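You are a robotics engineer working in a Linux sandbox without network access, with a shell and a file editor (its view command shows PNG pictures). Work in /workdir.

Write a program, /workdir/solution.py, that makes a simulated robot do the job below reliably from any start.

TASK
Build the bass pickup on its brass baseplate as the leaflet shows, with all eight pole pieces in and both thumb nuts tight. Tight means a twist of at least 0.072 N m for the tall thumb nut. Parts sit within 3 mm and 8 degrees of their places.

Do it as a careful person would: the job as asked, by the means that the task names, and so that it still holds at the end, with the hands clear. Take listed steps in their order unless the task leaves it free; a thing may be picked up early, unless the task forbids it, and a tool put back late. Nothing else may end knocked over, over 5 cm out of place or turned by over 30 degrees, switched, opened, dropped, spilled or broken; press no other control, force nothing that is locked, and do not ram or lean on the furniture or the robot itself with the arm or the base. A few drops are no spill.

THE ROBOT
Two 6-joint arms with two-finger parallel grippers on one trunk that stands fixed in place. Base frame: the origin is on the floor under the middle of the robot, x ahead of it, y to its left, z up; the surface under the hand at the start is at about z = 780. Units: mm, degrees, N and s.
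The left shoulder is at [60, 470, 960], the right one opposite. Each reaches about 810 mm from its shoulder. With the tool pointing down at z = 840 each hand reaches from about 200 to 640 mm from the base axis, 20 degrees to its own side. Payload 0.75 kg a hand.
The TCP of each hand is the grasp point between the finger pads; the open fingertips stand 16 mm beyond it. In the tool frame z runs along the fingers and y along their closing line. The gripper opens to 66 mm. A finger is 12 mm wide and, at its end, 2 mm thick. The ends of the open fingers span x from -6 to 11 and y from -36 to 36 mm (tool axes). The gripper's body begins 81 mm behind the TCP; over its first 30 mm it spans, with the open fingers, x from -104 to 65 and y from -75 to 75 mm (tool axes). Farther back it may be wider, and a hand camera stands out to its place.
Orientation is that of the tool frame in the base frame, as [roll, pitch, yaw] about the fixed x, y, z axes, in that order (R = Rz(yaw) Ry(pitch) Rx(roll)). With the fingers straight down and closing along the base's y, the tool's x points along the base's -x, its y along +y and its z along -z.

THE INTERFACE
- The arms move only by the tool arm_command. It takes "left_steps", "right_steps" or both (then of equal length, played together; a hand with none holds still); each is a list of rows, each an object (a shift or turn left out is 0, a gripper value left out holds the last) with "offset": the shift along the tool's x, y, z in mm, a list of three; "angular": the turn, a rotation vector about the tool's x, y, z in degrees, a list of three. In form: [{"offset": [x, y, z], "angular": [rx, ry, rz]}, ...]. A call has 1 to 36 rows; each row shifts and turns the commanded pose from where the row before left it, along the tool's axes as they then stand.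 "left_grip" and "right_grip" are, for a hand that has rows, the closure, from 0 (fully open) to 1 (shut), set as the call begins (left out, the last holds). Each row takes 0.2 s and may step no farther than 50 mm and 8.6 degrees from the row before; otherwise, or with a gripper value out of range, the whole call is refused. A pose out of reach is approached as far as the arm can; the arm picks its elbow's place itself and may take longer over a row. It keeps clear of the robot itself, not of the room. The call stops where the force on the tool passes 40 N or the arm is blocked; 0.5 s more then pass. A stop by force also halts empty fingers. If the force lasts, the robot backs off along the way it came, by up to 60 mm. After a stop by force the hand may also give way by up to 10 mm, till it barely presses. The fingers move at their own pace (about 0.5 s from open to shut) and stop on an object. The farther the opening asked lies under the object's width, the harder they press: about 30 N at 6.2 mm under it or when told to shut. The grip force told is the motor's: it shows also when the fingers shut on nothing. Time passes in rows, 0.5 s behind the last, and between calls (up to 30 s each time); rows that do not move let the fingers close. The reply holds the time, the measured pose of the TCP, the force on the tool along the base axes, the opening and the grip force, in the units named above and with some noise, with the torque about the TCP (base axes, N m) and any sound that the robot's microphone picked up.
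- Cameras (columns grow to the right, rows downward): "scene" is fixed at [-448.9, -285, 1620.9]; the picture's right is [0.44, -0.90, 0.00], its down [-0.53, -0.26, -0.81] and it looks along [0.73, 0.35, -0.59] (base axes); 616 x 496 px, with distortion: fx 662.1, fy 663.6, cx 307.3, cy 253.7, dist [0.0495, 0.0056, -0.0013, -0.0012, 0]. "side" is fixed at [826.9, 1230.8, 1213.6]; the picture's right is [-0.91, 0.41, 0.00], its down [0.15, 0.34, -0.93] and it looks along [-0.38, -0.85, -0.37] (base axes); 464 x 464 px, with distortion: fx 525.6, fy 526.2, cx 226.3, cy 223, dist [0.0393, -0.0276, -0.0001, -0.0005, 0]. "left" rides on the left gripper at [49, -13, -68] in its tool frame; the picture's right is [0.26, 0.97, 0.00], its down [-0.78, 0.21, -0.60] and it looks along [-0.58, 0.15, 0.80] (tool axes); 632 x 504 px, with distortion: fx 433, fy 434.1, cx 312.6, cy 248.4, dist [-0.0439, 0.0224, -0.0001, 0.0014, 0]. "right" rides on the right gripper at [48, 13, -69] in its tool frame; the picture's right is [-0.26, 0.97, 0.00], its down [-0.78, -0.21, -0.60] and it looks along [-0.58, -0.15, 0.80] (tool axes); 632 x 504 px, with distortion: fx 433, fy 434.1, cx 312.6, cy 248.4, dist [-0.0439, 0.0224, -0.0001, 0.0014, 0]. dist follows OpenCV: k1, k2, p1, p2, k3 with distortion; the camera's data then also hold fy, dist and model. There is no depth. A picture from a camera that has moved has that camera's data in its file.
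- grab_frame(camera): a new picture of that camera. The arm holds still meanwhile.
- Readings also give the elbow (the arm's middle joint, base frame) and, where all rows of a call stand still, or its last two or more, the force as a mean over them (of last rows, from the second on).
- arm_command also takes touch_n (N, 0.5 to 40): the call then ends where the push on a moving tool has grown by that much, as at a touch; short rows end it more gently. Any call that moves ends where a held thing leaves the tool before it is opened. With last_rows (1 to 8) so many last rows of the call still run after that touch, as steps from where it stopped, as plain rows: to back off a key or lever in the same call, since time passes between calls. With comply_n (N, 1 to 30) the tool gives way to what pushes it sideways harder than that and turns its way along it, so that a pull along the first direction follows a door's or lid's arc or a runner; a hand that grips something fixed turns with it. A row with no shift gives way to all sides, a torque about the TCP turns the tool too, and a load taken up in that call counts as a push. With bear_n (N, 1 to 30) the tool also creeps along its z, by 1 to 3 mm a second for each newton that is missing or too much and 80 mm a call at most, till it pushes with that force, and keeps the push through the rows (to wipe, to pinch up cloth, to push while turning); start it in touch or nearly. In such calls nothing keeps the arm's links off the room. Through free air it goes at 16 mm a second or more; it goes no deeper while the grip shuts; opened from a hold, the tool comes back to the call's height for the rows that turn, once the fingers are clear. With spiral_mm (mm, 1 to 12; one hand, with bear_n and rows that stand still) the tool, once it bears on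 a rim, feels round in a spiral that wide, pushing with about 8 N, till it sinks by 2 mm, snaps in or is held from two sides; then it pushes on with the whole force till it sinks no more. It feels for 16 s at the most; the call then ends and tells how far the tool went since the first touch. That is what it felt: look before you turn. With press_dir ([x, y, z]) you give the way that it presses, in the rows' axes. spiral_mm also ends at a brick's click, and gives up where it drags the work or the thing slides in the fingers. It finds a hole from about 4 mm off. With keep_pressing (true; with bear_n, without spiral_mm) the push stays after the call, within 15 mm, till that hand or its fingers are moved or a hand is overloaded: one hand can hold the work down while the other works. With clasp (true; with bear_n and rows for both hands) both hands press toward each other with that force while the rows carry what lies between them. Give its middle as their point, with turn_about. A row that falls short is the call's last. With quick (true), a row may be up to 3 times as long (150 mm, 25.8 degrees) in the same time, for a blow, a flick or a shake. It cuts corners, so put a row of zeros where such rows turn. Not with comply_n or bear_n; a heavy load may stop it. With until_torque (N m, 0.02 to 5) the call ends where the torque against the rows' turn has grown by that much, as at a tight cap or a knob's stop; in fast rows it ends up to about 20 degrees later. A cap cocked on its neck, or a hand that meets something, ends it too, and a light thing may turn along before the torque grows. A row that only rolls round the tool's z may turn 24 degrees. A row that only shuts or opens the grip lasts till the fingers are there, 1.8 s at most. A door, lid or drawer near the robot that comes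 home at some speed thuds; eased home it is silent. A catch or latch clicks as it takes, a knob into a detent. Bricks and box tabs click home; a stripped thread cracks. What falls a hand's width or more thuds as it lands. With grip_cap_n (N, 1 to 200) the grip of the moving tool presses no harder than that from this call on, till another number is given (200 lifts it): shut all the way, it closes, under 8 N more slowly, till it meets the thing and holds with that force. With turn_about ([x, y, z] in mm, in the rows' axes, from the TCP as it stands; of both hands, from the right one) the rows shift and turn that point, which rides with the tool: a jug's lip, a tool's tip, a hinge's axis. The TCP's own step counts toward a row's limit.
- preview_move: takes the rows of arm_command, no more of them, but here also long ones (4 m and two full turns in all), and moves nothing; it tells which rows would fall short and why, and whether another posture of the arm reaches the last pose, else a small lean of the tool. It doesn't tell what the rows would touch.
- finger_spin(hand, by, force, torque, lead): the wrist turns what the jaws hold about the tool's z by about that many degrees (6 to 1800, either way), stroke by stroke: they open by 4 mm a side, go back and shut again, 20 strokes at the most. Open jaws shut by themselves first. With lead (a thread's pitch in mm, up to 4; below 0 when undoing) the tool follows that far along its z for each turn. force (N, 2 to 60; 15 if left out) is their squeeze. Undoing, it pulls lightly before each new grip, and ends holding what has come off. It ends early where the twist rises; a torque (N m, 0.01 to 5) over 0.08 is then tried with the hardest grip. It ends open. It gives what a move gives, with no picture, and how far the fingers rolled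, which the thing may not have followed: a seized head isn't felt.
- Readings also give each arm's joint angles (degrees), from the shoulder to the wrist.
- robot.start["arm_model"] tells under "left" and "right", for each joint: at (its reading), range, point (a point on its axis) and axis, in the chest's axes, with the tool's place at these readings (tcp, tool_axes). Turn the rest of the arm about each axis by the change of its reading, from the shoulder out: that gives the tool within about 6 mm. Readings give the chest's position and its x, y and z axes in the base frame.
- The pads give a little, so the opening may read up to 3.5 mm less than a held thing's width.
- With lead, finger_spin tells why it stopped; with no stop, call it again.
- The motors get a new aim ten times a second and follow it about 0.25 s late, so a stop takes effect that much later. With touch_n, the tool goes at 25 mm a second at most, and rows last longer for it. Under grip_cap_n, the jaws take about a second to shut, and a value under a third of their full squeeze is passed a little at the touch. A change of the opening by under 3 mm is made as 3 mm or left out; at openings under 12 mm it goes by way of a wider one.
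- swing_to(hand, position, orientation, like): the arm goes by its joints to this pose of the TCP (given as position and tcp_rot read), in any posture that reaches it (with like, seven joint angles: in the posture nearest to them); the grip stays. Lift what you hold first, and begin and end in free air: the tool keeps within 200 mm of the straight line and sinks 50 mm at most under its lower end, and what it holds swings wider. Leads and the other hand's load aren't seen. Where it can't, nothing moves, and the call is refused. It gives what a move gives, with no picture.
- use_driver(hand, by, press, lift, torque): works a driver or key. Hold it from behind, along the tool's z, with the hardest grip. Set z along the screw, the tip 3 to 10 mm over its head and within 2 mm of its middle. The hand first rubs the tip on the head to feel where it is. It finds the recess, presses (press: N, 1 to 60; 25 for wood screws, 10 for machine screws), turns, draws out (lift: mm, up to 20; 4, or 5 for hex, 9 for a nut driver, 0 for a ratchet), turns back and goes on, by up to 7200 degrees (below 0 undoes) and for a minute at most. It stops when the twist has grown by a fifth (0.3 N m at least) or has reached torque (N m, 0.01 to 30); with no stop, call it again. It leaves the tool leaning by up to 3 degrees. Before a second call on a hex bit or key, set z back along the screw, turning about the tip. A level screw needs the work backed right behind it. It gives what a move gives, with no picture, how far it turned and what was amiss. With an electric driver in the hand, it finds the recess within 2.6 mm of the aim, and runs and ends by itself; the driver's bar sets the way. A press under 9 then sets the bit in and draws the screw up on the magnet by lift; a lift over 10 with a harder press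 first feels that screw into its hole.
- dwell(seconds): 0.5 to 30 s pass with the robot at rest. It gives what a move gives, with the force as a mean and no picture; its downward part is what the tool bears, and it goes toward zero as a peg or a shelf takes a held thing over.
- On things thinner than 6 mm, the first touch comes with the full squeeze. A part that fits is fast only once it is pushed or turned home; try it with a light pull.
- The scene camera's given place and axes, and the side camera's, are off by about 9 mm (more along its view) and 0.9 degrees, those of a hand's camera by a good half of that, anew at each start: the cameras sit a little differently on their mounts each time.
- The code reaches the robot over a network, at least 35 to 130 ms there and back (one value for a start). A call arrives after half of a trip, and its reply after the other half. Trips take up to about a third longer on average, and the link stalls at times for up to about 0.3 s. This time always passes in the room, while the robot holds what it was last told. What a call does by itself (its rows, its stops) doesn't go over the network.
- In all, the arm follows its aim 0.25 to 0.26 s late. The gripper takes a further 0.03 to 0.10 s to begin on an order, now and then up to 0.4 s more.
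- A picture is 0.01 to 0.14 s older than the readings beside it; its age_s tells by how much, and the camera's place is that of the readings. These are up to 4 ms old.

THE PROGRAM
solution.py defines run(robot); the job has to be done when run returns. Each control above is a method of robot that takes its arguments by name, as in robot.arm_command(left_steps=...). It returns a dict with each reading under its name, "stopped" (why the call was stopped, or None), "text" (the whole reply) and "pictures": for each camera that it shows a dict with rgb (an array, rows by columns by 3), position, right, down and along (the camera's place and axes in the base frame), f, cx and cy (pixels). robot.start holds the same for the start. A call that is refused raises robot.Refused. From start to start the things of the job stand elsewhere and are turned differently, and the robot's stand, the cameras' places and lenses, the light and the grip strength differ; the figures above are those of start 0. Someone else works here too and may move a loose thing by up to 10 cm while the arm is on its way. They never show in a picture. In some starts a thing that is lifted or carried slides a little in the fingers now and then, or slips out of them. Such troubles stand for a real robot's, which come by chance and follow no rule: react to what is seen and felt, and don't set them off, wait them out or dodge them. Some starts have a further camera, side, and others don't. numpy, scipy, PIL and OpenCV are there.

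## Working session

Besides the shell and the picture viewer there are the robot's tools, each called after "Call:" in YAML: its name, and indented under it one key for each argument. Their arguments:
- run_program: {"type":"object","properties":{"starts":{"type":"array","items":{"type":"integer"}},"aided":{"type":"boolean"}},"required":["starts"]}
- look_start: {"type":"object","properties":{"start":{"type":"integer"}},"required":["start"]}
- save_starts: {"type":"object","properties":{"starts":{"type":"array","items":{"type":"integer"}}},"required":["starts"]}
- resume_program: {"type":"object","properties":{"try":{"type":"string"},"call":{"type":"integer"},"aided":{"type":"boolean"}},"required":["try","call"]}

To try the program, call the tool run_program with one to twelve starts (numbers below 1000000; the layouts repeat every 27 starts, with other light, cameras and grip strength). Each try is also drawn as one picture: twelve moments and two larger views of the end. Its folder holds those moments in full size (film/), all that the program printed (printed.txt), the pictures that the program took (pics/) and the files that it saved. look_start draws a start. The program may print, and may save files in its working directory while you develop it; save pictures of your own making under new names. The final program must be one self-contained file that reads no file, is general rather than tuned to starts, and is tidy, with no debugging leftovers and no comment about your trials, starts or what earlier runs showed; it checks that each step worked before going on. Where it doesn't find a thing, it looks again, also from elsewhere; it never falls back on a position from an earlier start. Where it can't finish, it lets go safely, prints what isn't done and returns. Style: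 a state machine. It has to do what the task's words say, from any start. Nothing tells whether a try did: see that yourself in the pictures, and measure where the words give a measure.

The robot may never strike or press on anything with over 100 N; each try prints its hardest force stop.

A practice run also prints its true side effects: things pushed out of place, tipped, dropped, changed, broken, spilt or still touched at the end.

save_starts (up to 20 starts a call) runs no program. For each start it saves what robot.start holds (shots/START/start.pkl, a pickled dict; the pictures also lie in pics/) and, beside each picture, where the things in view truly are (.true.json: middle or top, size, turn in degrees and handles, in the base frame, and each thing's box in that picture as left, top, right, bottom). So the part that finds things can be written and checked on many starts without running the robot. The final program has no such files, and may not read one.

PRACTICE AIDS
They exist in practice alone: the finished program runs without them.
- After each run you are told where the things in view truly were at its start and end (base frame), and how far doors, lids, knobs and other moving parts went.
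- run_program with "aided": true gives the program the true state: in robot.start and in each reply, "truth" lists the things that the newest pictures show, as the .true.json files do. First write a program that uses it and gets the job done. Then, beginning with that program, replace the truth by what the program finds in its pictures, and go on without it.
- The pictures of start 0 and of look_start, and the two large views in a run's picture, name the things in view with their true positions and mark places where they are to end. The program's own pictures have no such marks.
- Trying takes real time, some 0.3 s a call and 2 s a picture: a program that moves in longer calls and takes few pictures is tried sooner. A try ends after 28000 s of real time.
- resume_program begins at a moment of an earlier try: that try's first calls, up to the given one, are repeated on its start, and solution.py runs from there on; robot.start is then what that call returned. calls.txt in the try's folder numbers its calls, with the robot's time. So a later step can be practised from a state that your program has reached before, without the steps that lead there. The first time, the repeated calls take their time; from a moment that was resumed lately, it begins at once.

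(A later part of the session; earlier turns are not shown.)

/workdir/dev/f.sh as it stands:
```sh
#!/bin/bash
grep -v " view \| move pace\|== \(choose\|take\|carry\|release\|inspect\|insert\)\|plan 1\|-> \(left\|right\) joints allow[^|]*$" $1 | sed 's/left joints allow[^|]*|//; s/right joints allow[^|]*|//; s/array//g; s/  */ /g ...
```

```bash
cd /workdir; cat src/8_job.py
```

```text
# ---------------------------------------------------------------- the job

STAND_OFF, EMPTY_GAP, MOST_FAILURES, MOST_ROUNDS = 16.0, 3.0, 12, 80
SNUG_TORQUE, TIGHT_TORQUE = 0.1, 0.15

# Ways in which a part may have slipped in the fingers, and those by which a makeshift hold may have righted it.
SLIPS = np.vstack([STILL, np.outer([-30, -15, 15, 30], np.eye(6)[4]), np.outer([-6, 6], np.eye(6)[0]), np.outer([4, 8], np.eye(6)[2])])
SWIVELS = np.vstack([np.outer([-60, -45, -30, -15, 15, 30, 45, 60], np.eye(6)[k]) for k in (3, 5)])


class Job:
    """The state machine. Each state is a method that returns the next state, or None at the end."""

    def __init__(self, robot):
        self.robot, self.rng = robot, np.random.default_rng(1)
        origin, _ = find_bench([View(robot.start["pictures"][name]) for name in ("scene", "left", "right")])
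        self.origin = origin  #dev
        self.arms = [Arm(robot, hand, origin) for hand in ("left", "right")]
        self.furniture = FURNITURE.hulls + [box(-700, 195 - origin[0], -900, 900, 700, 840)]
        self.arm, self.parts, self.transfer, self.held, self.aimed = None, [], None, None, None
        self.nut, self.strokes = None, None
        self.surveyed, self.lost_at, self.failures, self.rounds = False, None, 0, 0

    def run(self):
        state = self.survey
        while state:
            try:
                note("state", self, state)  #dev
                state = state()
            except (Setback, self.robot.Refused) as trouble:
                print(f"setback in {state.__name__}: {trouble}")
                self.failures += 1
                state = self.recover if self.failures <= MOST_FAILURES else self.leave if self.failures < MOST_FAILURES + 4 else None
        self.report()

    def report(self):
        undone = [f"{n} x {kind.name} not fitted" for kind in ORDER
                  if (n := len(kind.seats) - sum(part.kind is kind and part.seat is not None for part in self.parts))]
        undone += ["a thumb nut not tight" for _ in self.slack_nuts()]
        print("Not done: " + ", ".join(undone) if undone else "The pickup is built and both thumb nuts are tight.")

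    # What is known.

    def room(self, without=None):
        return Room(self.furniture + BENCH.hulls + [hull for part in self.others(without) for hull in part.hulls()])

    def others(self, part):
        return [other for other in self.parts if other is not part]

    def missing(self):
        return {kind: len(kind.seats) - sum(part.kind is kind for part in self.parts) for kind in ORDER}

    def slack_nuts(self):
        return [part for part in self.parts if part.kind is NUT and part.seat is not None and not part.tight]

    def lose(self, part, place):
        """Strikes a part off; it has to be looked for."""
        print(f"a {part.kind.name} is not where it should be")
        self.parts, self.lost_at, self.failures = self.others(part), place, self.failures + 1
        return self.search

    # Getting about and looking.

    def travel(self, arm, q, **options):
        if self.arm not in (arm, None):
            self.park(self.arm)
        self.arm, cloud, carried = arm, hand_balls(max(arm.gap, options.get("gap", 0))), None
        if self.held is not None:
            carried = self.transfer.part
            cloud = np.vstack([cloud, moved(self.held, carried.kind.balls)])
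        if not within_limits(q, -2):
            raise Setback(f"the {arm.hand} arm cannot reach its goal")
        arm.take_aim()
        arm.follow(self.room(carried).route(arm, q, cloud, self.rng), **options)

    def park(self, arm):
        self.travel(arm, np.r_[backward(pose(DOWN, (210, 0, 150)))[:5], np.clip(arm.q[5], -160, 160)])
        self.arm = None

    def look(self):
        """Takes a picture, and learns from it where the arm is and whether the board has slid."""
        arm, view = self.arm, self.arm.picture()
        if self.held is not None:
            self.transfer.part.T = arm.tool() @ self.held
        others = occluders(self.parts)
        sighting = arm.locate(view, BENCH, others, 0.5 * self.surveyed)
        if self.surveyed and view.share < 0.75:
            wide = copy.copy(view)
            if arm.locate(wide, BENCH, others, 7) and wide.share > max(view.share + 0.15, 0.75):
                self.slide(planar(wide.T @ inverse(arm.cameras(view.q, arm.errors))))
                sighting = arm.locate(view, BENCH, others, 0.5)
        arm.learn(view, sighting)
        return view

    def slide(self, motion):
        note("slide", difference(np.eye(4), motion))  #dev
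        self.furniture = [Hull(carry(motion, hull.corners)) for hull in self.furniture]
        for arm in self.arms:
            arm.slide(motion)
        for part in self.parts:
            if not inside(BOARD, part.centre):
                part.T = motion @ part.T

    def tour(self, region, distance):
        """Pictures of a region from several sides."""
        stops, views = viewpoints(self.arms, self.room(), region, distance, self.rng), []
        for arm in sorted(self.arms, key=lambda a: a is not self.arm):
            left = [q for who, q in stops if who is arm]
            while left:
                if arm.sightings:
                    k = np.argmin([np.abs(q - arm.q).max() for q in left])
                else:
                    k = np.argmax([len(arm.foresee(q).trace(BENCH, np.eye(4))) for q in left])
                self.travel(arm, left.pop(k), gap=FULL_GAP)
                views.append(self.look())
        return views

    def take_stock(self, views, region):
        """Finds the loose parts in a region anew."""
        known = [part for part in self.parts if part.seat is None and inside(region, part.centre)]
        self.parts = [part for part in self.parts if part not in known]
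        self.parts += find_parts(views, self.missing(), region, self.parts, known)
        note("stock", self)  #dev

    def find_again(self, part):
        """The pose of a loose part in a close view, or None if it is no longer about there."""
        found = find_parts([self.look()], {part.kind: 1}, around(part.centre, 15), self.others(part), [part])
        note("seen", part, found)  #dev
        return part.kind.nearest(found[0].T, part.T) if found else None

    def is_seated(self, part, views):
        """Whether pictures show a part in its seat. If they show it at all, its pose is taken from them."""
        kind, T = part.kind, fit_seated(views, part, self.others(part))
        if T is None:
            return None
        part.T, seat = T, shift(z=-THREAD * part.tight) @ kind.seats[part.seat]
        off = difference(kind.nearest(seat, T) @ shift(*kind.middle), T @ shift(*kind.middle))
        return np.linalg.norm(off[:3]) < 2.7 and np.linalg.norm(off[3:]) < 6

    # Handling a part.

    def measure_held(self):
        """Looks at the part in the fingers and learns how it sits there."""
        part = self.transfer.part
        if self.arm.gap < EMPTY_GAP:
            raise Setback(f"the {part.kind.name} is not in the fingers")
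        view = self.look()
        hand, others = view.T @ inverse(view.mount), occluders(self.others(part)) + [(BENCH, np.eye(4))]

        def fit(held, shifts, turns, reaches):
            return fit_pose([view], part.kind.shape, hand @ held, spread(hand, shifts, turns), reaches, others,
                            pivot=carry(hand, PINCH[None])[0], margin=1.2)

        best = firm = fit(self.held, [0.5, 0.3, 0.5], [0.5, 0.4, 0.5], (5, 3, 2))
        if firm.share < 0.85:
            swivel = 8 if self.transfer.makeshift else 0.7
            starts = [nudge(shift(*PINCH), step) @ shift(*-PINCH) @ self.held for step in (SLIPS, SWIVELS)[:1 + self.transfer.makeshift]
                      for step in step]
            starts += [self.held @ pose(ON_HEAD, 2 * NUT.middle)] * (part.kind is NUT)
            fits = [fit(held, [3, 0.3 + swivel / 4, 3], [swivel, 8, swivel], (14, 9, 5, 3, 2)) for held in starts]
            best = max([firm] + [f for f in fits if f.share > 0.55], key=lambda f: f.merit + (3 + 0.1 * f.seen) * (f is firm))
        note("held", part.kind.name + " slid" * (best is not firm), self.held, best, hand, self.arm)  #dev
        self.held = inverse(hand) @ best.T
        return view

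    def height(self):
        """How far the held part is above its target."""
        kind = self.transfer.part.kind
        return kind.centre(self.arm.tool() @ self.held)[2] - kind.centre(self.aimed)[2]

    def keys(self):
        """The points of the held part that have to meet the seat, in the tool's frame."""
        return carry(self.held @ inverse(self.aimed) @ self.transfer.target, self.transfer.part.kind.keys)

    def lower(self, height):
        """Lowers the held part to a height, or until something holds it up."""
        start, sent, pushed = self.height(), 0, 0
        for _ in range(40):
            if self.height() < height + 0.7 or pushed > 3.5:
                break
            step = np.clip(0.7 * (self.height() - height), 1.5, min(6.5 - pushed, 6))
            sent -= self.arm.advance(shift(z=self.height() - step) @ self.aimed @ inverse(self.held), -Z, self.keys())[2]
            pushed = sent - (start - self.height())
            note("miss", f"down {self.height():.1f}", difference(self.arm.tool() @ self.held, self.aimed), self.arm)  #dev
        if pushed > 2:
            self.arm.glide([(pushed - 1) * Z])

    def aim_at_hole(self, view):
        """Shifts a pole piece's target to where the hole of its coil is seen."""
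        coil = next(part for part in self.parts if part.kind is COIL and part.seat == self.transfer.seat // len(HOLES))
        fit = fit_part([view], COIL, coil.T, self.others(coil), (5, 3, 2), [0.5, 0.5, 0.1], [0.05, 0.05, 0.5])
        holes = carry(fit.T if fit.share > 0.6 else coil.T, np.outer(HOLES, X))
        offsets = (holes - self.transfer.target[:3, 3]) * [1, 1, 0]
        motion = shift(*offsets[np.linalg.norm(offsets, axis=1).argmin()])
        note("hole", motion[:2, 3], f"{fit.share:.2f}/{fit.seen}")  #dev
        self.aimed, self.transfer.target = motion @ self.aimed, motion @ self.transfer.target

    # The states.

    def survey(self):
        """Calibrates both arms and finds the parts."""
        for arm in self.arms:
            rises = arm.q - np.outer(np.arange(40), np.eye(6)[1])
            arm.take_aim()
            arm.follow(rises[:2 + np.argmax(arm.tool(rises)[:, 2, 3] > 1100)])
        self.arm = None
        self.park(self.arms[1])
        views = self.tour(ZONE, 270)
        if min(len(arm.sightings) for arm in self.arms) < 3:
            raise Setback("the work board is not recognised")
        for arm in self.arms:
            arm.find_fingers([view for view in views if view.arm is arm])
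        for view in views:
            view.arm.locate(view, BENCH, occluders([]))
        note("keep", "survey", [slim(v) for v in views])  #dev
        self.surveyed = True
        self.take_stock(views, ZONE)
        return self.choose

    def search(self):
        """Looks for missing parts: near the place where one was lost, then all over the bench."""
        regions = [(ZONE, self.rng.uniform(210, 270))]
        if self.lost_at is not None:
            regions.insert(0, (around(np.clip(self.lost_at[:2], ZONE[::2], ZONE[1::2]), 110), 220))
        self.lost_at = None
        for region, distance in regions:
            self.take_stock(self.tour(region, distance), region)
            if not any(self.missing().values()):
                break
        return self.choose

    def choose(self):
        """Picks the next step of the leaflet."""
        self.rounds += 1
        if self.failures > MOST_FAILURES or self.rounds > MOST_ROUNDS:
            return self.leave
        if self.slack_nuts():
            return self.align
        kind = next((kind for kind in ORDER if free_seats(kind, self.parts)), None)
        if kind is None:
            return self.review
        if any(part.kind is kind and part.seat is None for part in self.parts):
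            self.transfer = plan_take(kind, self.parts, self.room, self.arms, self.arm, self.rng, 1.5 * min(self.failures, 4))
            if self.transfer:
                return self.approach
        print(f"no {kind.name} is within reach")
        self.failures += 3
        return self.search

    def approach(self):
        """Hovers over the chosen part and has a close look at it."""
        part, arm, take = self.transfer.part, self.transfer.arm, self.transfer.take
        self.travel(arm, arm.joints(take.tool @ shift(z=-HOVER)), gap=take.opening)
        expected, T = part.T, self.find_again(part)
        if T is None:
            return self.lose(part, part.centre)
        part.T, take.tool = T, T @ inverse(expected) @ take.tool
        off = difference(expected, T)
        return self.take if np.linalg.norm(off[:3]) < 4 and np.linalg.norm(off[3:]) < 8 else self.choose

    def take(self):
        part, arm, take = self.transfer.part, self.arm, self.transfer.take
        way = take.tool[:3, 2]
        arm.home(take.tool @ shift(z=-STAND_OFF), way, 0.5 + (take.opening - take.width) / 10, -part.centre * [1, 0.1, 0], tries=3)
        for back in (10, 5, 2, 0):
            arm.advance(take.tool @ shift(z=-back), way)
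        note("miss", "take", difference(arm.tool() @ shift(*PINCH), take.tool @ shift(*PINCH)), arm)  #dev
        slip = difference(shift(*PINCH), inverse(arm.tool()) @ take.tool @ shift(*PINCH)) * [1, 0, 1, 0, 1, 0]
        self.held = nudge(shift(*PINCH), slip) @ shift(*-PINCH) @ inverse(take.tool) @ part.T
        arm.grip(0)
        arm.rise(HOVER)
        self.measure_held()
        return self.carry

    def carry(self):
        """Brings the held part over its seat, or over a free place from which it can be taken better."""
        transfer, arm = self.transfer, self.arm
        if not plan_put(transfer, self.held, arm.gap + 1, self.parts, self.room(transfer.part), self.rng):
            raise Setback(f"there is no place for the {transfer.part.kind.name}")
        note("put", transfer)  #dev
        self.aimed = transfer.put.tool @ self.held
        self.travel(arm, arm.joints(shift(z=HOVER) @ transfer.put.tool), pace=30)
        view = self.measure_held()
        off = difference(transfer.put.tool, self.aimed @ inverse(self.held))
        if np.linalg.norm(off[:3]) > 3 or np.linalg.norm(off[3:]) > 5:
            self.failures += 0.5
            return self.carry if self.failures <= MOST_FAILURES else self.leave
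        if transfer.seat is None:
            return self.set_down
        if transfer.part.kind is POLE:
            self.aim_at_hole(view)
        return self.insert

    def set_down(self):
        drop = self.transfer.put.drop
        self.arm.home(shift(z=drop + 5) @ self.aimed @ inverse(self.held), -Z, 2, X, tries=1)
        self.lower(drop)
        return self.release

    def insert(self):
        """Lowers the held part into its seat, feeling for it where it is held up."""
        kind, arm, drop = self.transfer.part.kind, self.arm, self.transfer.put.drop
        for attempt in range(3):
            arm.home(shift(z=kind.entry + 2.5) @ self.aimed @ inverse(self.held), -Z, 0.6, self.aimed[:3, 3] * [1, 1, 0], self.keys())
            self.lower(drop)
            enough, before = max(kind.guided, drop + 1) + 0.6 * attempt, np.inf
            while enough < self.height() < before - 2:
                before = self.height()
                arm.feel(2.5 + attempt / 2)
                self.measure_held()
                note("miss", f"felt {self.height():.1f}", difference(self.arm.tool() @ self.held, self.aimed), self.arm)  #dev
            if self.height() <= enough:
                return self.release
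            arm.rise(kind.entry + 25 - self.height())
            self.measure_held()
        raise Setback(f"the {kind.name} does not go in")

    def release(self):
        transfer, arm = self.transfer, self.arm
        if arm.gap < EMPTY_GAP:
            raise Setback(f"the {transfer.part.kind.name} is not in the fingers")
        arm.grip(transfer.put.opening)
        self.held, transfer.part.T, transfer.part.seat = None, transfer.target, transfer.seat
        arm.rise(HOVER, -arm.tool()[:3, 2])
        return self.inspect

    def inspect(self):
        """Checks where the part has ended up."""
        part = self.transfer.part
        if part.seat is None:
            T = self.find_again(part)
            if T is None:
                return self.lose(part, part.centre)
            part.T = T
            return self.choose
        seated = self.is_seated(part, [self.look()]) or self.is_seated(part, self.tour(around(part.centre, 25), 170))
        if seated is None:
            return self.lose(part, part.centre)
        if not seated:
            print(f"the {part.kind.name} does not sit right")
            part.seat = None
        self.failures = 0 if seated else self.failures + 1
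        return self.choose

    def align(self):
        """Sets the open fingers round a slack nut."""
        self.nut = self.slack_nuts()[0]
        self.strokes = plan_strokes(self.nut.T, self.room(self.nut), self.arms, self.arm)
        if self.strokes is None:
            raise Setback("no arm can get at the thumb nut")
        arm, middle, span = self.strokes
        note("strokes", arm.hand, span, angle(middle[:3, 2], -Z))  #dev
        self.travel(arm, arm.joints(shift(z=HOVER) @ middle), gap=NUT_OPEN)
        self.look()
        arm.home(shift(z=14) @ middle, -Z, 0.8, middle[:3, 3] * Y, tries=3)
        for height in (9, 5, 2, 0):
            arm.advance(shift(z=height) @ middle, -Z)
        return self.run_down

    def rolled(self):
        """How far the hand is into its stroke, in degrees."""
        arm, middle, span = self.strokes
        return span / 2 + difference(np.eye(4), inverse(middle) @ arm.tool())[5]

    def run_down(self):
        """Runs the nut down its stud in strokes of the wrist, until the twist rises."""
        arm, middle, span = self.strokes
        offset, miss = np.zeros(6), np.zeros(6)
        for stroke in range(int(3600 / span)):
            goal = np.r_[arm.joints(middle)[:5], backward(arm.aim)[5]]
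            offset += 0.3 * miss
            arm.roll(-self.rolled(), 23.9, NUT_OPEN, [forward(goal - lag(goal, STILL) + offset + miss * [1, 1.5, 1, 0, 0, 0])])
            if stroke % 3 == 0:
                self.measure_nut(self.nut)
            miss = np.r_[(arm.joints(middle) - arm.q)[:5], 0]
            note("stroke", self, miss)  #dev
            if np.linalg.norm(carry(middle, AXLE[None]) - carry(arm.tool(), AXLE[None])) > 3.5:
                raise Setback("the hand has strayed from the thumb nut")
            turned = arm.roll(span, 23.9, NUT_HELD, until_torque=SNUG_TORQUE)
            note("stroke", self, miss)  #dev
            if not turned:
                return self.tighten
        raise Setback("the thumb nut does not get tight")

    def tighten(self):
        """Gives the nut its last twist slowly, and checks that it is down on the cover."""
        arm, _, span = self.strokes
        arm.roll(-max(self.rolled() - span / 4, 5), 12, NUT_OPEN)
        self.measure_nut(self.nut)
        stopped = not arm.roll(span / 2, 3, NUT_HELD, until_torque=TIGHT_TORQUE)
        note("snug", self, stopped)  #dev
        self.nut.tight = stopped
        arm.grip(NUT_OPEN)
        arm.rise(HOVER)
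        self.measure_nut(self.nut)
        return self.choose

    def measure_nut(self, nut):
        fit = fit_part([self.look()], NUT, nut.T, self.others(nut), (6, 4, 2), [0.1, 0.1, 1], [0.1, 0.1, 0.1])
        note("nut", self, fit)  #dev
        if fit.share > 0.4:
            nut.T = shift(z=fit.T[2, 3] - nut.T[2, 3]) @ nut.T

    def review(self):
        """A last look at all that can still be seen."""
        views = self.tour(around(np.zeros(2), 70), 190)
        for part in self.parts:
            if part.kind in (POLE, COVER, NUT) and not self.is_seated(part, views):
                print(f"a {part.kind.name} is not seen in its seat")
        return self.leave

    def recover(self):
        """Gets the hand clear after a setback. A part that is still held will be put down and taken anew."""
        arm = self.arm
        if not self.surveyed:
            return self.survey
        if arm is None:
            return self.choose
        dropped = self.held is not None and arm.gap < EMPTY_GAP
        if dropped or self.held is None:
            self.held = None
            arm.grip(arm.gap + 5)
        height = carry(arm.tool(), PINCH[None])[0, 2]
        if height < 855:
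            arm.rise(860 - height)
        if dropped:
            return self.lose(self.transfer.part, arm.tool()[:3, 3])
        if self.held is None:
            return self.choose
        self.transfer.seat = self.transfer.target = None
        self.measure_held()
        return self.carry

    def leave(self):
        """Sets down what is still held and takes the hand away."""
        arm = self.arm
        if self.held is not None:
            self.aimed = self.transfer.target = arm.tool() @ self.held
            arm.engage(arm.tool(), -Z, X)
            self.lower(TABLE_Z - self.aimed[2, 3])
            self.held = None
            arm.grip(arm.gap + 8)
            arm.rise(HOVER)
        if arm is not None:
            self.park(arm)
        return None


def run(robot):
    Job(robot).run()
```

```bash
cd /workdir; ls runs | tail -8; ls runs/014_start5; dev/f.sh runs/014_start5/log.txt 170 | grep -n "align" | head; dev/f.sh runs/014_start5/log.txt 190 | awk '/== align/{f=1} f' | head -130
```

```text
013_start3
013_start4
013_start5
013_start7
014_start0
014_start11
014_start5
014_start7
calls.txt
film
film.png
log.pkl
log.txt
pics
printed.txt
solution.py
277:[627] 907s == align
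366:[755] 1132s == align
452:[849] 1301s == align
465:[873] 1329s == align
[627] 907s == align
[627] 907s strokes left 108.0 0.00011459665254114654
[633] 915s home [ 0.14 0.17 -0.04] [-0.11 0.02 0.07] lead [-0.16 -0.11 0. ] off 0.22
[637] 918s == run_down
[639] 920s nut [ -0.19 64.21 804.83] 0.79/72 truth (([ 5., 64., 815.]), -113.0, 0)
[639] 920s stroke 1 [ 0.53 0.19 -0.47] [-0.03 0.11 -0.08 0.1 0.04] F[ 0.8 -0.5 -1.8] gap 21.8 g 0.1 M [-0.03, -0.12, -0.03]
[640] 923s stroke 108 [-0.43 0.11 -0.56] [-0.03 0.11 -0.08 0.1 0.04] F[-1.1 0.6 0.5] gap 16.0 g 22.4 M [0.14, 0.13, 0.04]
[641] 925s stroke 1 [ 0.31 0.07 -0.79] [ 0. 0.12 -0.03 -0.06 -0.04] F[-2.2 2.3 -1.1] gap 21.8 g 0.1 M [0.02, -0.08, -0.02]
[642] 927s stroke 108 [-0.27 0.33 -0.75] [ 0. 0.12 -0.03 -0.06 -0.04] F[ 1.4 -1.4 0. ] gap 16.8 g 32.9 M [0.04, 0.13, 0.01]
[643] 930s stroke 1 [ 0.59 0.55 -0.78] [ 0.04 0.11 -0.01 0.02 -0.03] F[ 2.1 -1.8 -0.5] gap 21.4 g 0.1 M [-0.01, -0.03, -0.01]
[644] 932s stroke 108 [-0.24 0.38 -0.77] [ 0.04 0.11 -0.01 0.02 -0.03] F[ 0.6 -0.4 0. ] gap 16.8 g 32.8 M [0.16, 0.23, 0.01]
[646] 934s nut [ -0.19 64.44 804.08] 0.88/73 truth (([ 5., 64., 814.]), -64.0, 0)
[646] 934s stroke 0 [ 0.19 -0.01 -0.58] [ 0.02 0.12 -0.07 -0.15 0.06] F[ 0.4 -0.1 -0.2] gap 21.4 g 0.0 M [0.03, 0.04, -0.02]
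[647] 937s stroke 108 [-0.19 0.43 -0.32] [ 0.02 0.12 -0.07 -0.15 0.06] F[-1.7 1.4 -0.3] gap 16.0 g 20.3 M [0.16, 0.04, 0.01]
[648] 939s stroke 1 [ 0.87 0.18 -0.41] [ 0.04 0.1 -0.07 0.01 -0.03] F[-3.2 2.6 -0.3] gap 21.8 g 0.0 M [0.0, -0.09, -0.02]
[649] 942s stroke 107 [-0.16 0.16 -0.32] [ 0.04 0.1 -0.07 0.01 -0.03] F[-2.3 2.2 0.1] gap 16.8 g 33.1 M [0.15, 0.25, 0.03]
[650] 944s stroke 1 [ 0.91 0.37 -0.51] [ 0.02 0.06 0.01 0.11 -0.14] F[-1.2 1. -1.2] gap 21.8 g 0.0 M [0.0, -0.08, -0.04]
[651] 946s stroke 108 [-0.37 0.15 -0.37] [ 0.02 0.06 0.01 0.11 -0.14] F[-0.9 0.4 0.9] gap 16.0 g 19.4 M [0.15, 0.16, 0.0]
[653] 948s nut [ -0.14 64.44 803.63] 0.79/75 truth (([ 5., 64., 813.]), -29.0, 0)
[653] 948s stroke 1 [ 0.2 0.3 -0.54] [-0.03 0.06 0.03 0.04 -0.03] F[ 1.1 -0.2 0. ] gap 21.8 g 0.0 M [0.13, 0.06, -0.04]
[654] 951s stroke 108 [-0.49 0.43 -0.3 ] [-0.03 0.06 0.03 0.04 -0.03] F[-2.5 0.8 0.2] gap 16.8 g 32.4 M [-0.1, -0.06, 0.03]
[655] 953s stroke 1 [-0.02 0.52 -0.38] [-0.02 0.04 0.02 0.04 0.07] F[-0.4 0.9 -0.8] gap 21.8 g 0.1 M [-0.07, -0.15, -0.03]
[656] 956s stroke 108 [-0.5 0.43 -0.24] [-0.02 0.04 0.02 0.04 0.07] F[-1.1 0. 0.7] gap 16.8 g 33.1 M [-0.07, -0.08, -0.01]
[657] 958s stroke 1 [ 0.72 -0.19 -0.41] [-0. 0.03 0.03 -0.02 -0.22] F[-4.9 3.1 -1. ] gap 21.4 g 0.1 M [-0.17, -0.17, 0.02]
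[658] 960s stroke 108 [-0.63 -0.07 -0.34] [-0. 0.03 0.03 -0.02 -0.22] F[-2.1 2.3 -0.2] gap 16.0 g 20.1 M [0.05, -0.07, -0.02]
[660] 962s nut [ -0.28 64.34 802.5 ] 0.83/75 truth (([ 5., 64., 813.]), 11.0, 0)
[660] 962s stroke 1 [ 0.05 0.01 -0.36] [-0.03 0.02 0.04 -0.04 -0.06] F[-0.7 0.2 0.6] gap 21.8 g 0.0 M [0.05, -0.01, -0.01]
[661] 965s stroke 108 [-0.27 0.41 -0.19] [-0.03 0.02 0.04 -0.04 -0.06] F[0.1 0.9 0. ] gap 16.8 g 33.4 M [0.0, 0.05, 0.07]
[662] 968s stroke 1 [ 0.22 0.57 -0.19] [ 0.04 0.01 0.02 -0.03 0.05] F[ 1.4 -0.8 1.4] gap 21.8 g 0.1 M [0.13, 0.18, -0.02]
[663] 969s stroke 108 [-0.64 0.41 -0.18] [ 0.04 0.01 0.02 -0.03 0.05] F[-1.8 1. 0.3] gap 16.0 g 19.3 M [-0.07, 0.02, 0.07]
[664] 971s stroke 1 [-0.02 0.24 -0.18] [-0.02 0.01 0.02 -0.04 0.04] F[ 1.3 -0.4 0.9] gap 21.8 g 0.1 M [0.15, 0.16, 0.0]
[665] 974s stroke 108 [-0.57 0.34 -0.09] [-0.02 0.01 0.02 -0.04 0.04] F[-0.5 0. 0.3] gap 16.8 g 33.1 M [0.01, 0.12, 0.02]
[667] 976s nut [ -0.02 64.58 802.82] 0.74/73 truth (([ 6., 64., 812.]), 44.0, 0)
[667] 976s stroke 1 [-0.33 0.54 -0.08] [-0.01 -0.02 0.05 -0.04 0.13] F[ 1. -0.9 -0.6] gap 21.8 g 0.0 M [0.13, 0.06, -0.02]
[668] 980s stroke 108 [-0.79 0.32 0.15] [-0.01 -0.02 0.05 -0.04 0.13] F[ 1.7 -1.1 0.7] gap 16.4 g 33.3 M [0.11, 0.08, -0.02]
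[669] 982s stroke 1 [0.15 0.45 0.27] [-0.02 -0.07 0.06 0.06 0.03] F[-1.3 0.3 0.2] gap 21.4 g 0.0 M [0.01, -0.1, -0.03]
[670] 984s stroke 108 [-0.66 0.26 0.29] [-0.02 -0.07 0.06 0.06 0.03] F[-4.3 3. -0.4] gap 16.0 g 20.2 M [-0.25, -0.23, 0.03]
[671] 986s stroke 1 [0.06 0.19 0.14] [-0.05 -0.07 0.09 0.04 -0.05] F[-1.5 1.8 -1.4] gap 21.8 g 0.0 M [-0.07, -0.21, 0.01]
[672] 988s stroke 108 [-0.9 0.17 0.34] [-0.05 -0.07 0.09 0.04 -0.05] F[ 1.2 -0.8 0.3] gap 16.8 g 33.4 M [0.08, -0.03, 0.0]
[674] 991s nut [ -0.09 64.54 801.62] 0.84/73 truth (([ 5., 64., 811.]), 84.0, 0)
[674] 991s stroke 0 [0.11 0.41 0.28] [-0.02 -0.01 -0.04 0.04 0.18] F[ 3. -2. -0.9] gap 21.8 g 0.0 M [0.11, 0.04, -0.01]
[675] 993s stroke 108 [-0.04 0.16 0.53] [-0.02 -0.01 -0.04 0.04 0.18] F[ 6.2 -3.3 0.3] gap 16.0 g 20.3 M [0.15, 0.25, 0.06]
[676] 996s stroke 0 [ 1.7 -1.19 0.85] [ 0.05 0.03 -0.26 -0.19 -0.05] F[ 1.1 -0.2 0.6] gap 21.8 g 0.1 M [0.07, 0.1, 0.01]
[677] 998s stroke 108 [-2.03 -0.82 0.14] [ 0.05 0.03 -0.26 -0.19 -0.05] F[ 3.6 -2.4 -0.1] gap 16.0 g 19.2 M [0.2, 0.24, 0.04]
[678] 1001s stroke 1 [ 0.6 -0.14 0.18] [-0.06 0.03 -0.09 0.12 0.05] F[-0.9 0. -1. ] gap 21.8 g 0.0 M [0.16, 0.1, -0.05]
[679] 1004s stroke 108 [-0.3 0.24 0.04] [-0.06 0.03 -0.09 0.12 0.05] F[-4. 1.7 0.5] gap 16.8 g 33.0 M [0.09, 0.15, 0.04]
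[681] 1006s nut [ -0.25 64.28 800.41] 0.79/76 truth (([ 5., 64., 811.]), 127.0, 0)
[681] 1006s stroke 1 [ 0.41 0.44 -0.25] [-0.02 -0.03 0.11 0.11 -0.14] F[-1.2 1.4 1.6] gap 21.8 g 0.1 M [0.17, 0.15, -0.06]
[682] 1009s stroke 108 [-0.48 0.85 -0.22] [-0.02 -0.03 0.11 0.11 -0.14] F[-1.6 0.3 0.7] gap 16.0 g 22.1 M [-0.1, -0.05, 0.03]
[683] 1011s stroke 1 [0.49 0.8 0.15] [ 0.06 -0.04 0.03 0.03 0.06] F[ 2.5 -2.2 0.1] gap 21.8 g 0.0 M [0.14, 0.09, -0.06]
[684] 1013s stroke 108 [-0.27 0.79 0.32] [ 0.06 -0.04 0.03 0.03 0.06] F[-1.3 0. 0.8] gap 16.8 g 33.4 M [0.11, 0.2, 0.03]
[685] 1016s stroke 1 [0.67 0.04 0.13] [ 0.02 -0.04 0.05 -0.04 -0.14] F[-1.6 1.9 0.2] gap 21.8 g 0.0 M [0.06, 0.0, -0.08]
[686] 1018s  {'until_torque': 0.1} -> stopped in row 6 (left hand): the torque grew by the amount asked; 
[686] 1018s stroke 85 [-1.37 -0.55 0.05] [ 0.02 -0.04 0.05 -0.04 -0.14] F[-0.3 1.5 1.7] gap 16.0 g 32.9 M [-0.11, -0.15, 0.05]
[686] 1018s == tighten
[688] 1020s nut [ -0.05 64.47 801.41] 0.68/72 truth (([ 6., 64., 810.]), 179.0, 0)
[689] 1026s  {'until_torque': 0.15} -> stopped in row 18 (left hand): the held thing left the tool; 
[689] 1026s snug True 76.1 F[-0.2 -0.3 1.3] gap 12.1 g 5.1 M [-0.03, -0.03, 0.03]
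[692] 1030s nut [ 0.18 64.48 802.99] 0.62/80 truth (([ 5., 63., 810.]), 166.0, 0)
[692] 1030s plan 2 15.2
[692] 1030s == approach thumb nut [-144.14 -160.65 791.28] right seat None lean 38 open 16.8/28.8 cpu 104
[696] 1040s seen thumb nut [-144.14 -160.65 791.28] [-0.26 -0. -0.06] 0 deg 0.69/137
[700] 1045s home [-0.56 0.37 0.35] [-0.19 -0.34 -0. ] lead [ 0.11 0. -0.09] off 0.75
[704] 1048s take [-3.79 -0.53 -3.89 -0.67 -0.57 0.97] F[ 9. 5.5 13. ] gap 29.2 g 0.4
[707] 1052s held thumb nut [-0.78 -0.04 0.62 -0.24 -0.17 -0.15] 0.77/110 F[ 0.3 0.8 -5.5] gap 16.8 g 33.2
[707] 1052s put seat None [ 4.59 -235.99 800.47] up [0. 1. 0.] lean 54 open 29.8 drop 0.0
[709] 1057s held thumb nut slid [-0.2 -0.34 1.36 0.4 2.72 0.15] 0.82/109 F[ 8.4 3.8 -5.4] gap 16.8 g 33.1
[709] 1057s == set_down
[713] 1062s home [-0.37 0. 0.45] [-0.62 -0.26 -0.19] lead [-0.32 0.01 0. ] off 0.37
[714] 1063s down 1.0 [ 0.49 -0.1 -0.91 -0.58 -0.36 -0.18] F[ 0.7 -0.2 1.9] gap 16.8 g 33.0
[715] 1064s down 0.8 [ 0.8 -0.49 -0.69 -0.64 -0.28 -0.18] F[2. 0.6 3.2] gap 16.8 g 32.5
[716] 1065s down 0.7 [ 1.2 -0.64 -0.52 -0.73 -0.28 -0.13] F[1.5 0.3 4.7] gap 16.8 g 33.3
[719] 1068s seen thumb nut [ 5. -225. 800.47] [-1.93 -0.28 0.02] 2 deg 0.82/135
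[719] 1068s == approach thumb nut [ 3.07 -225.28 800.5 ] left seat 0 lean 46 open 16.8/28.8 cpu 107
[722] 1077s seen thumb nut [ 3.07 -225.28 800.5 ] [ 0.01 -3.65 0.05] 1 deg 0.88/84
[726] 1082s home [ 0.64 -0.21 -0.34] [-0.21 -0.26 -0.19] lead [0. 0. 0.] off 0.66
[730] 1086s take [ 0.52 0.76 -0.9 -0.13 -0.23 -0.29] F[-7.1 8.4 3.8] gap 29.2 g 0.0
[733] 1089s held thumb nut slid [ 0.28 -0.03 -2.44 -0.07 -1.13 -0.02] 0.97/35 F[ 2.2 -3.2 -6.4] gap 16.0 g 32.8
[733] 1089s put seat 0 [ 0. -64. 803.3] up [0. 0. 1.] lean 45 open 24.0 drop 0.0
[735] 1094s held thumb nut [-0.08 0.02 0.05 0.04 0.07 0.04] 0.91/34 F[-4.3 10.1 0.7] gap 16.0 g 33.2
[739] 1099s home [ 1. -1.57 0.13] [-0.48 -0.25 -0.05] lead [0.16 0.16 0. ] off 1.86
[743] 1104s home [ 0.39 -0.71 0.14] [-0.45 0.07 -0.06] lead [0.16 0.16 0. ] off 0.82
[747] 1109s home [-0.7 -0.14 -0.56] [ 0.3 -0.03 0.01] lead [0.16 0.16 0. ] off 0.71
[748] 1109s down 6.1 [-0.57 -0.52 -6.1 0.17 0.02 -0. ] F[-2. 1.4 6.8] gap 16.0 g 32.4
[749] 1110s down 5.9 [-0.81 -0.29 -5.88 0.1 0.23 0.1 ] F[-4.5 7.4 10.7] gap 16.0 g 32.6
[751] 1128s  {'bear_n': 6, 'spiral_mm': 2.5, 'press_dir': [-0.712, -0.006, 0.703]} -> the left tool went since the first touch: [-1.2, -1.4, -4.6]
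[752] 1128s held thumb nut [ 0.13 0.02 0.15 0.05 -0.1 0.05] 0.94/34 F[ 3.8 -4.7 9.4] gap 16.0 g 33.2
[752] 1128s felt 1.6 [ 0.41 1.01 -1.59 -0.15 0.33 0.17] F[ 3.8 -4.7 9.4] gap 16.0 g 33.2
[755] 1132s seated thumb nut 0 [-0.26 -0.24 0.72 0. 0.19 -0. ] 0.98/84 first 0.98 truth (([ 5., -65., 815.]), 106.0, 0)
[755] 1132s == align
[755] 1132s strokes left 72.0 0.00011459347208369784
[762] 1145s home [-0.11 -0.47 0.81] [ 0.05 0.13 -0.1 ] lead [0.17 0.17 0. ] off 0.48
[766] 1148s == run_down
[768] 1150s nut [ -0.69 -64.51 804.9 ] 0.88/73 truth (([ 5., -65., 815.]), 106.0, 0)
[768] 1150s stroke 1 [-0.18 -0.14 1.07] [ 0.02 -0.18 0.12 -0.05 -0.1 ] F[ 7.6 -9.4 -1.3] gap 23.8 g 0.0 M [0.22, 0.1, -0.08]
[769] 1152s stroke 72 [ 0.35 -0.3 1.42] [ 0.02 -0.18 0.12 -0.05 -0.1 ] F[ 1.8 -1.7 0.5] gap 16.8 g 33.4 M [-0.11, -0.13, 0.04]
[770] 1154s stroke 1 [ 1.18 -1.26 2.39] [ 0.05 -0.1 -0.32 -0.02 0.06] F[ 4.3 -5.1 -1.8] gap 21.8 g 0.0 M [0.12, 0.08, -0.03]
[771] 1156s stroke 72 [-0.02 -1.25 2.35] [ 0.05 -0.1 -0.32 -0.02 0.06] F[ 3.2 -4.6 0.2] gap 16.0 g 19.8 M [0.12, -0.14, 0.0]
[772] 1158s stroke 0 [-0.84 0.41 -0.63] [-0.07 0.05 0.04 0.15 0.08] F[-3.9 3.2 -4.4] gap 21.8 g 0.1 M [-0.21, -0.11, 0.03]
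[773] 1160s stroke 72 [ 0.47 0.5 -0.89] [-0.07 0.05 0.04 0.15 0.08] F[ 0.3 -0.6 -0.2] gap 16.8 g 33.1 M [-0.03, -0.07, 0.04]
[775] 1162s nut [ 0.02 -63.96 804.21] 0.45/74 truth (([ 6., -64., 814.]), -98.0, 0)
[775] 1162s stroke 0 [-0.5 -0.79 -0.35] [-0.02 0.09 -0.1 -0.14 -0.03] F[ 0.7 -1.8 -0.6] gap 21.8 g 0.1 M [-0.06, 0.01, 0.04]
[776] 1165s stroke 72 [ 0. -0.54 -0.5 ] [-0.02 0.09 -0.1 -0.14 -0.03] F[ 4.7 -4.5 1.1] gap 16.0 g 19.5 M [0.2, 0.24, 0.0]
[777] 1166s stroke 1 [-0.44 -0.12 -0.43] [-0.03 0.1 -0.09 0.04 0.08] F[ 0.1 -0.5 -1.4] gap 21.8 g 0.0 M [0.06, 0.04, -0.01]
[778] 1169s stroke 72 [-0.58 -0.12 -1.47] [-0.03 0.1 -0.09 0.04 0.08] F[ 0.3 0.3 -0.1] gap 16.8 g 33.1 M [0.19, 0.18, 0.05]
[779] 1171s stroke 1 [-1.25 0.56 -1.5 ] [-0.05 0.12 0.09 0.03 0.06] F[-2.1 2.1 -0.5] gap 21.8 g 0.2 M [0.01, -0.02, 0.0]
[780] 1173s stroke 72 [ 0.05 0.34 -1.59] [-0.05 0.12 0.09 0.03 0.06] F[-1.4 2.3 1.6] gap 16.0 g 20.1 M [-0.2, -0.13, -0.01]
[782] 1175s nut [ 0.15 -63.91 803.48] 0.79/75 truth (([ 6., -64., 814.]), 63.0, 0)
[782] 1175s stroke 1 [-0.25 0.4 -1.72] [ 0. 0.1 0.17 0.08 -0.26] F[-3.9 4.4 -1.8] gap 21.8 g 0.1 M [-0.17, -0.21, -0.03]
[783] 1178s stroke 72 [ 0.15 0.29 -1.67] [ 0. 0.1 0.17 0.08 -0.26] F[ 2.5 -3. 2.8] gap 16.8 g 33.0 M [0.14, 0.12, 0.0]
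[784] 1180s stroke 1 [-0.23 0.31 -0.69] [ 0.02 0.05 0.05 0.03 -0.06] F[ 4.1 -6.5 0.3] gap 21.8 g 0.0 M [0.22, 0.12, -0.05]
[785] 1182s stroke 72 [ 0.3 0.27 -0.27] [ 0.02 0.05 0.05 0.03 -0.06] F[ 1.1 -1.9 -0.2] gap 16.0 g 19.5 M [0.19, 0.21, 0.05]
[786] 1184s stroke 1 [-0.32 -0.13 -0.37] [ 0.02 0.08 -0.06 -0.07 0.03] F[ 1.5 -0.9 -0.8] gap 21.8 g 0.1 M [-0.01, 0.07, 0.04]
[787] 1186s stroke 72 [ 0.45 -0.11 -0.36] [ 0.02 0.08 -0.06 -0.07 0.03] F[-0.6 -0.2 -0.6] gap 16.8 g 33.5 M [-0.07, -0.03, 0.02]
[789] 1188s nut [ -0.51 -64.28 803.75] 0.88/73 truth (([ 5., -64., 813.]), -145.0, 0)
[789] 1188s stroke 1 [-0.34 0.61 -0.57] [ 0.01 0.1 -0.07 0.07 0.18] F[-0.1 -1.1 -0.2] gap 21.8 g 0.1 M [0.03, -0.04, -0.02]
[790] 1191s stroke 72 [ 0.41 0.51 -0.47] [ 0.01 0.1 -0.07 0.07 0.18] F[-2.1 4.5 -0.1] gap 16.0 g 20.1 M [-0.18, -0.14, 0.03]
[791] 1193s stroke 1 [-0.74 0.42 -0.6 ] [ 0.01 0.1 -0.06 -0.04 0.19] F[ 3.1 -3.9 -0.6] gap 21.8 g 0.0 M [0.13, -0.01, 0.0]
[792] 1196s stroke 72 [ 0.43 0.16 -0.49] [ 0.01 0.1 -0.06 -0.04 0.19] F[-4.6 5.8 0.3] gap 16.8 g 33.0 M [-0.26, -0.16, 0.03]
[793] 1198s stroke 1 [-0.79 0.38 -1.57] [-0.01 0.1 0.14 -0.02 -0.12] F[ 0.9 -1.8 0.4] gap 21.8 g 0.1 M [0.06, -0.04, 0.02]
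[794] 1199s stroke 72 [ 0.3 0.21 -1.41] [-0.01 0.1 0.14 -0.02 -0.12] F[-8.4 8.5 0. ] gap 16.0 g 20.1 M [-0.22, -0.22, 0.04]
[796] 1202s nut [ -0.2 -64.05 803.22] 0.92/74 truth (([ 5., -64., 813.]), 18.0, 0)
[796] 1202s stroke 1 [-0.33 0.51 -1.17] [ 0.02 0.04 0.18 0.03 -0.18] F[ 1.7 -2.9 0.5] gap 21.8 g 0.0 M [0.07, 0.07, -0.02]
[797] 1204s stroke 72 [ 0.41 0.23 -0.96] [ 0.02 0.04 0.18 0.03 -0.18] F[ 0.7 -1.7 2. ] gap 16.8 g 32.8 M [0.02, 0.06, 0.01]
[798] 1206s stroke 1 [-0.42 -0. -0.19] [-0.02 0.1 -0.16 0.04 0.2 ] F[ 5.4 -6. 1.3] gap 21.8 g 0.0 M [0.15, 0.18, 0.01]
[799] 1208s stroke 72 [ 1.16 -0.11 0.13] [-0.02 0.1 -0.16 0.04 0.2 ] F[ 1.9 -2.1 0.9] gap 16.0 g 19.9 M [0.15, 0.14, 0.01]
[800] 1210s stroke 1 [-0.54 1.16 -1.45] [0.04 0.11 0.1 0.06 0.05] F[-4. 4.6 -0.3] gap 21.8 g 0.1 M [-0.15, -0.19, 0.01]
[801] 1212s stroke 72 [ 0.69 1.02 -1.19] [0.04 0.11 0.1 0.06 0.05] F[-1.5 1.1 2.1] gap 16.4 g 33.1 M [-0.11, -0.08, 0.08]
[803] 1214s nut [ 0.11 -63.9 802.11] 0.72/65 truth (([ 6., -64., 812.]), 168.0, 0)
[803] 1214s stroke 1 [ 0.41 0.33 -0. ] [ 0.1 0.09 -0.16 -0.02 0.15] F[ 2.6 -3.9 -0.2] gap 21.4 g 0.0 M [-0.01, -0.05, -0.02]
```

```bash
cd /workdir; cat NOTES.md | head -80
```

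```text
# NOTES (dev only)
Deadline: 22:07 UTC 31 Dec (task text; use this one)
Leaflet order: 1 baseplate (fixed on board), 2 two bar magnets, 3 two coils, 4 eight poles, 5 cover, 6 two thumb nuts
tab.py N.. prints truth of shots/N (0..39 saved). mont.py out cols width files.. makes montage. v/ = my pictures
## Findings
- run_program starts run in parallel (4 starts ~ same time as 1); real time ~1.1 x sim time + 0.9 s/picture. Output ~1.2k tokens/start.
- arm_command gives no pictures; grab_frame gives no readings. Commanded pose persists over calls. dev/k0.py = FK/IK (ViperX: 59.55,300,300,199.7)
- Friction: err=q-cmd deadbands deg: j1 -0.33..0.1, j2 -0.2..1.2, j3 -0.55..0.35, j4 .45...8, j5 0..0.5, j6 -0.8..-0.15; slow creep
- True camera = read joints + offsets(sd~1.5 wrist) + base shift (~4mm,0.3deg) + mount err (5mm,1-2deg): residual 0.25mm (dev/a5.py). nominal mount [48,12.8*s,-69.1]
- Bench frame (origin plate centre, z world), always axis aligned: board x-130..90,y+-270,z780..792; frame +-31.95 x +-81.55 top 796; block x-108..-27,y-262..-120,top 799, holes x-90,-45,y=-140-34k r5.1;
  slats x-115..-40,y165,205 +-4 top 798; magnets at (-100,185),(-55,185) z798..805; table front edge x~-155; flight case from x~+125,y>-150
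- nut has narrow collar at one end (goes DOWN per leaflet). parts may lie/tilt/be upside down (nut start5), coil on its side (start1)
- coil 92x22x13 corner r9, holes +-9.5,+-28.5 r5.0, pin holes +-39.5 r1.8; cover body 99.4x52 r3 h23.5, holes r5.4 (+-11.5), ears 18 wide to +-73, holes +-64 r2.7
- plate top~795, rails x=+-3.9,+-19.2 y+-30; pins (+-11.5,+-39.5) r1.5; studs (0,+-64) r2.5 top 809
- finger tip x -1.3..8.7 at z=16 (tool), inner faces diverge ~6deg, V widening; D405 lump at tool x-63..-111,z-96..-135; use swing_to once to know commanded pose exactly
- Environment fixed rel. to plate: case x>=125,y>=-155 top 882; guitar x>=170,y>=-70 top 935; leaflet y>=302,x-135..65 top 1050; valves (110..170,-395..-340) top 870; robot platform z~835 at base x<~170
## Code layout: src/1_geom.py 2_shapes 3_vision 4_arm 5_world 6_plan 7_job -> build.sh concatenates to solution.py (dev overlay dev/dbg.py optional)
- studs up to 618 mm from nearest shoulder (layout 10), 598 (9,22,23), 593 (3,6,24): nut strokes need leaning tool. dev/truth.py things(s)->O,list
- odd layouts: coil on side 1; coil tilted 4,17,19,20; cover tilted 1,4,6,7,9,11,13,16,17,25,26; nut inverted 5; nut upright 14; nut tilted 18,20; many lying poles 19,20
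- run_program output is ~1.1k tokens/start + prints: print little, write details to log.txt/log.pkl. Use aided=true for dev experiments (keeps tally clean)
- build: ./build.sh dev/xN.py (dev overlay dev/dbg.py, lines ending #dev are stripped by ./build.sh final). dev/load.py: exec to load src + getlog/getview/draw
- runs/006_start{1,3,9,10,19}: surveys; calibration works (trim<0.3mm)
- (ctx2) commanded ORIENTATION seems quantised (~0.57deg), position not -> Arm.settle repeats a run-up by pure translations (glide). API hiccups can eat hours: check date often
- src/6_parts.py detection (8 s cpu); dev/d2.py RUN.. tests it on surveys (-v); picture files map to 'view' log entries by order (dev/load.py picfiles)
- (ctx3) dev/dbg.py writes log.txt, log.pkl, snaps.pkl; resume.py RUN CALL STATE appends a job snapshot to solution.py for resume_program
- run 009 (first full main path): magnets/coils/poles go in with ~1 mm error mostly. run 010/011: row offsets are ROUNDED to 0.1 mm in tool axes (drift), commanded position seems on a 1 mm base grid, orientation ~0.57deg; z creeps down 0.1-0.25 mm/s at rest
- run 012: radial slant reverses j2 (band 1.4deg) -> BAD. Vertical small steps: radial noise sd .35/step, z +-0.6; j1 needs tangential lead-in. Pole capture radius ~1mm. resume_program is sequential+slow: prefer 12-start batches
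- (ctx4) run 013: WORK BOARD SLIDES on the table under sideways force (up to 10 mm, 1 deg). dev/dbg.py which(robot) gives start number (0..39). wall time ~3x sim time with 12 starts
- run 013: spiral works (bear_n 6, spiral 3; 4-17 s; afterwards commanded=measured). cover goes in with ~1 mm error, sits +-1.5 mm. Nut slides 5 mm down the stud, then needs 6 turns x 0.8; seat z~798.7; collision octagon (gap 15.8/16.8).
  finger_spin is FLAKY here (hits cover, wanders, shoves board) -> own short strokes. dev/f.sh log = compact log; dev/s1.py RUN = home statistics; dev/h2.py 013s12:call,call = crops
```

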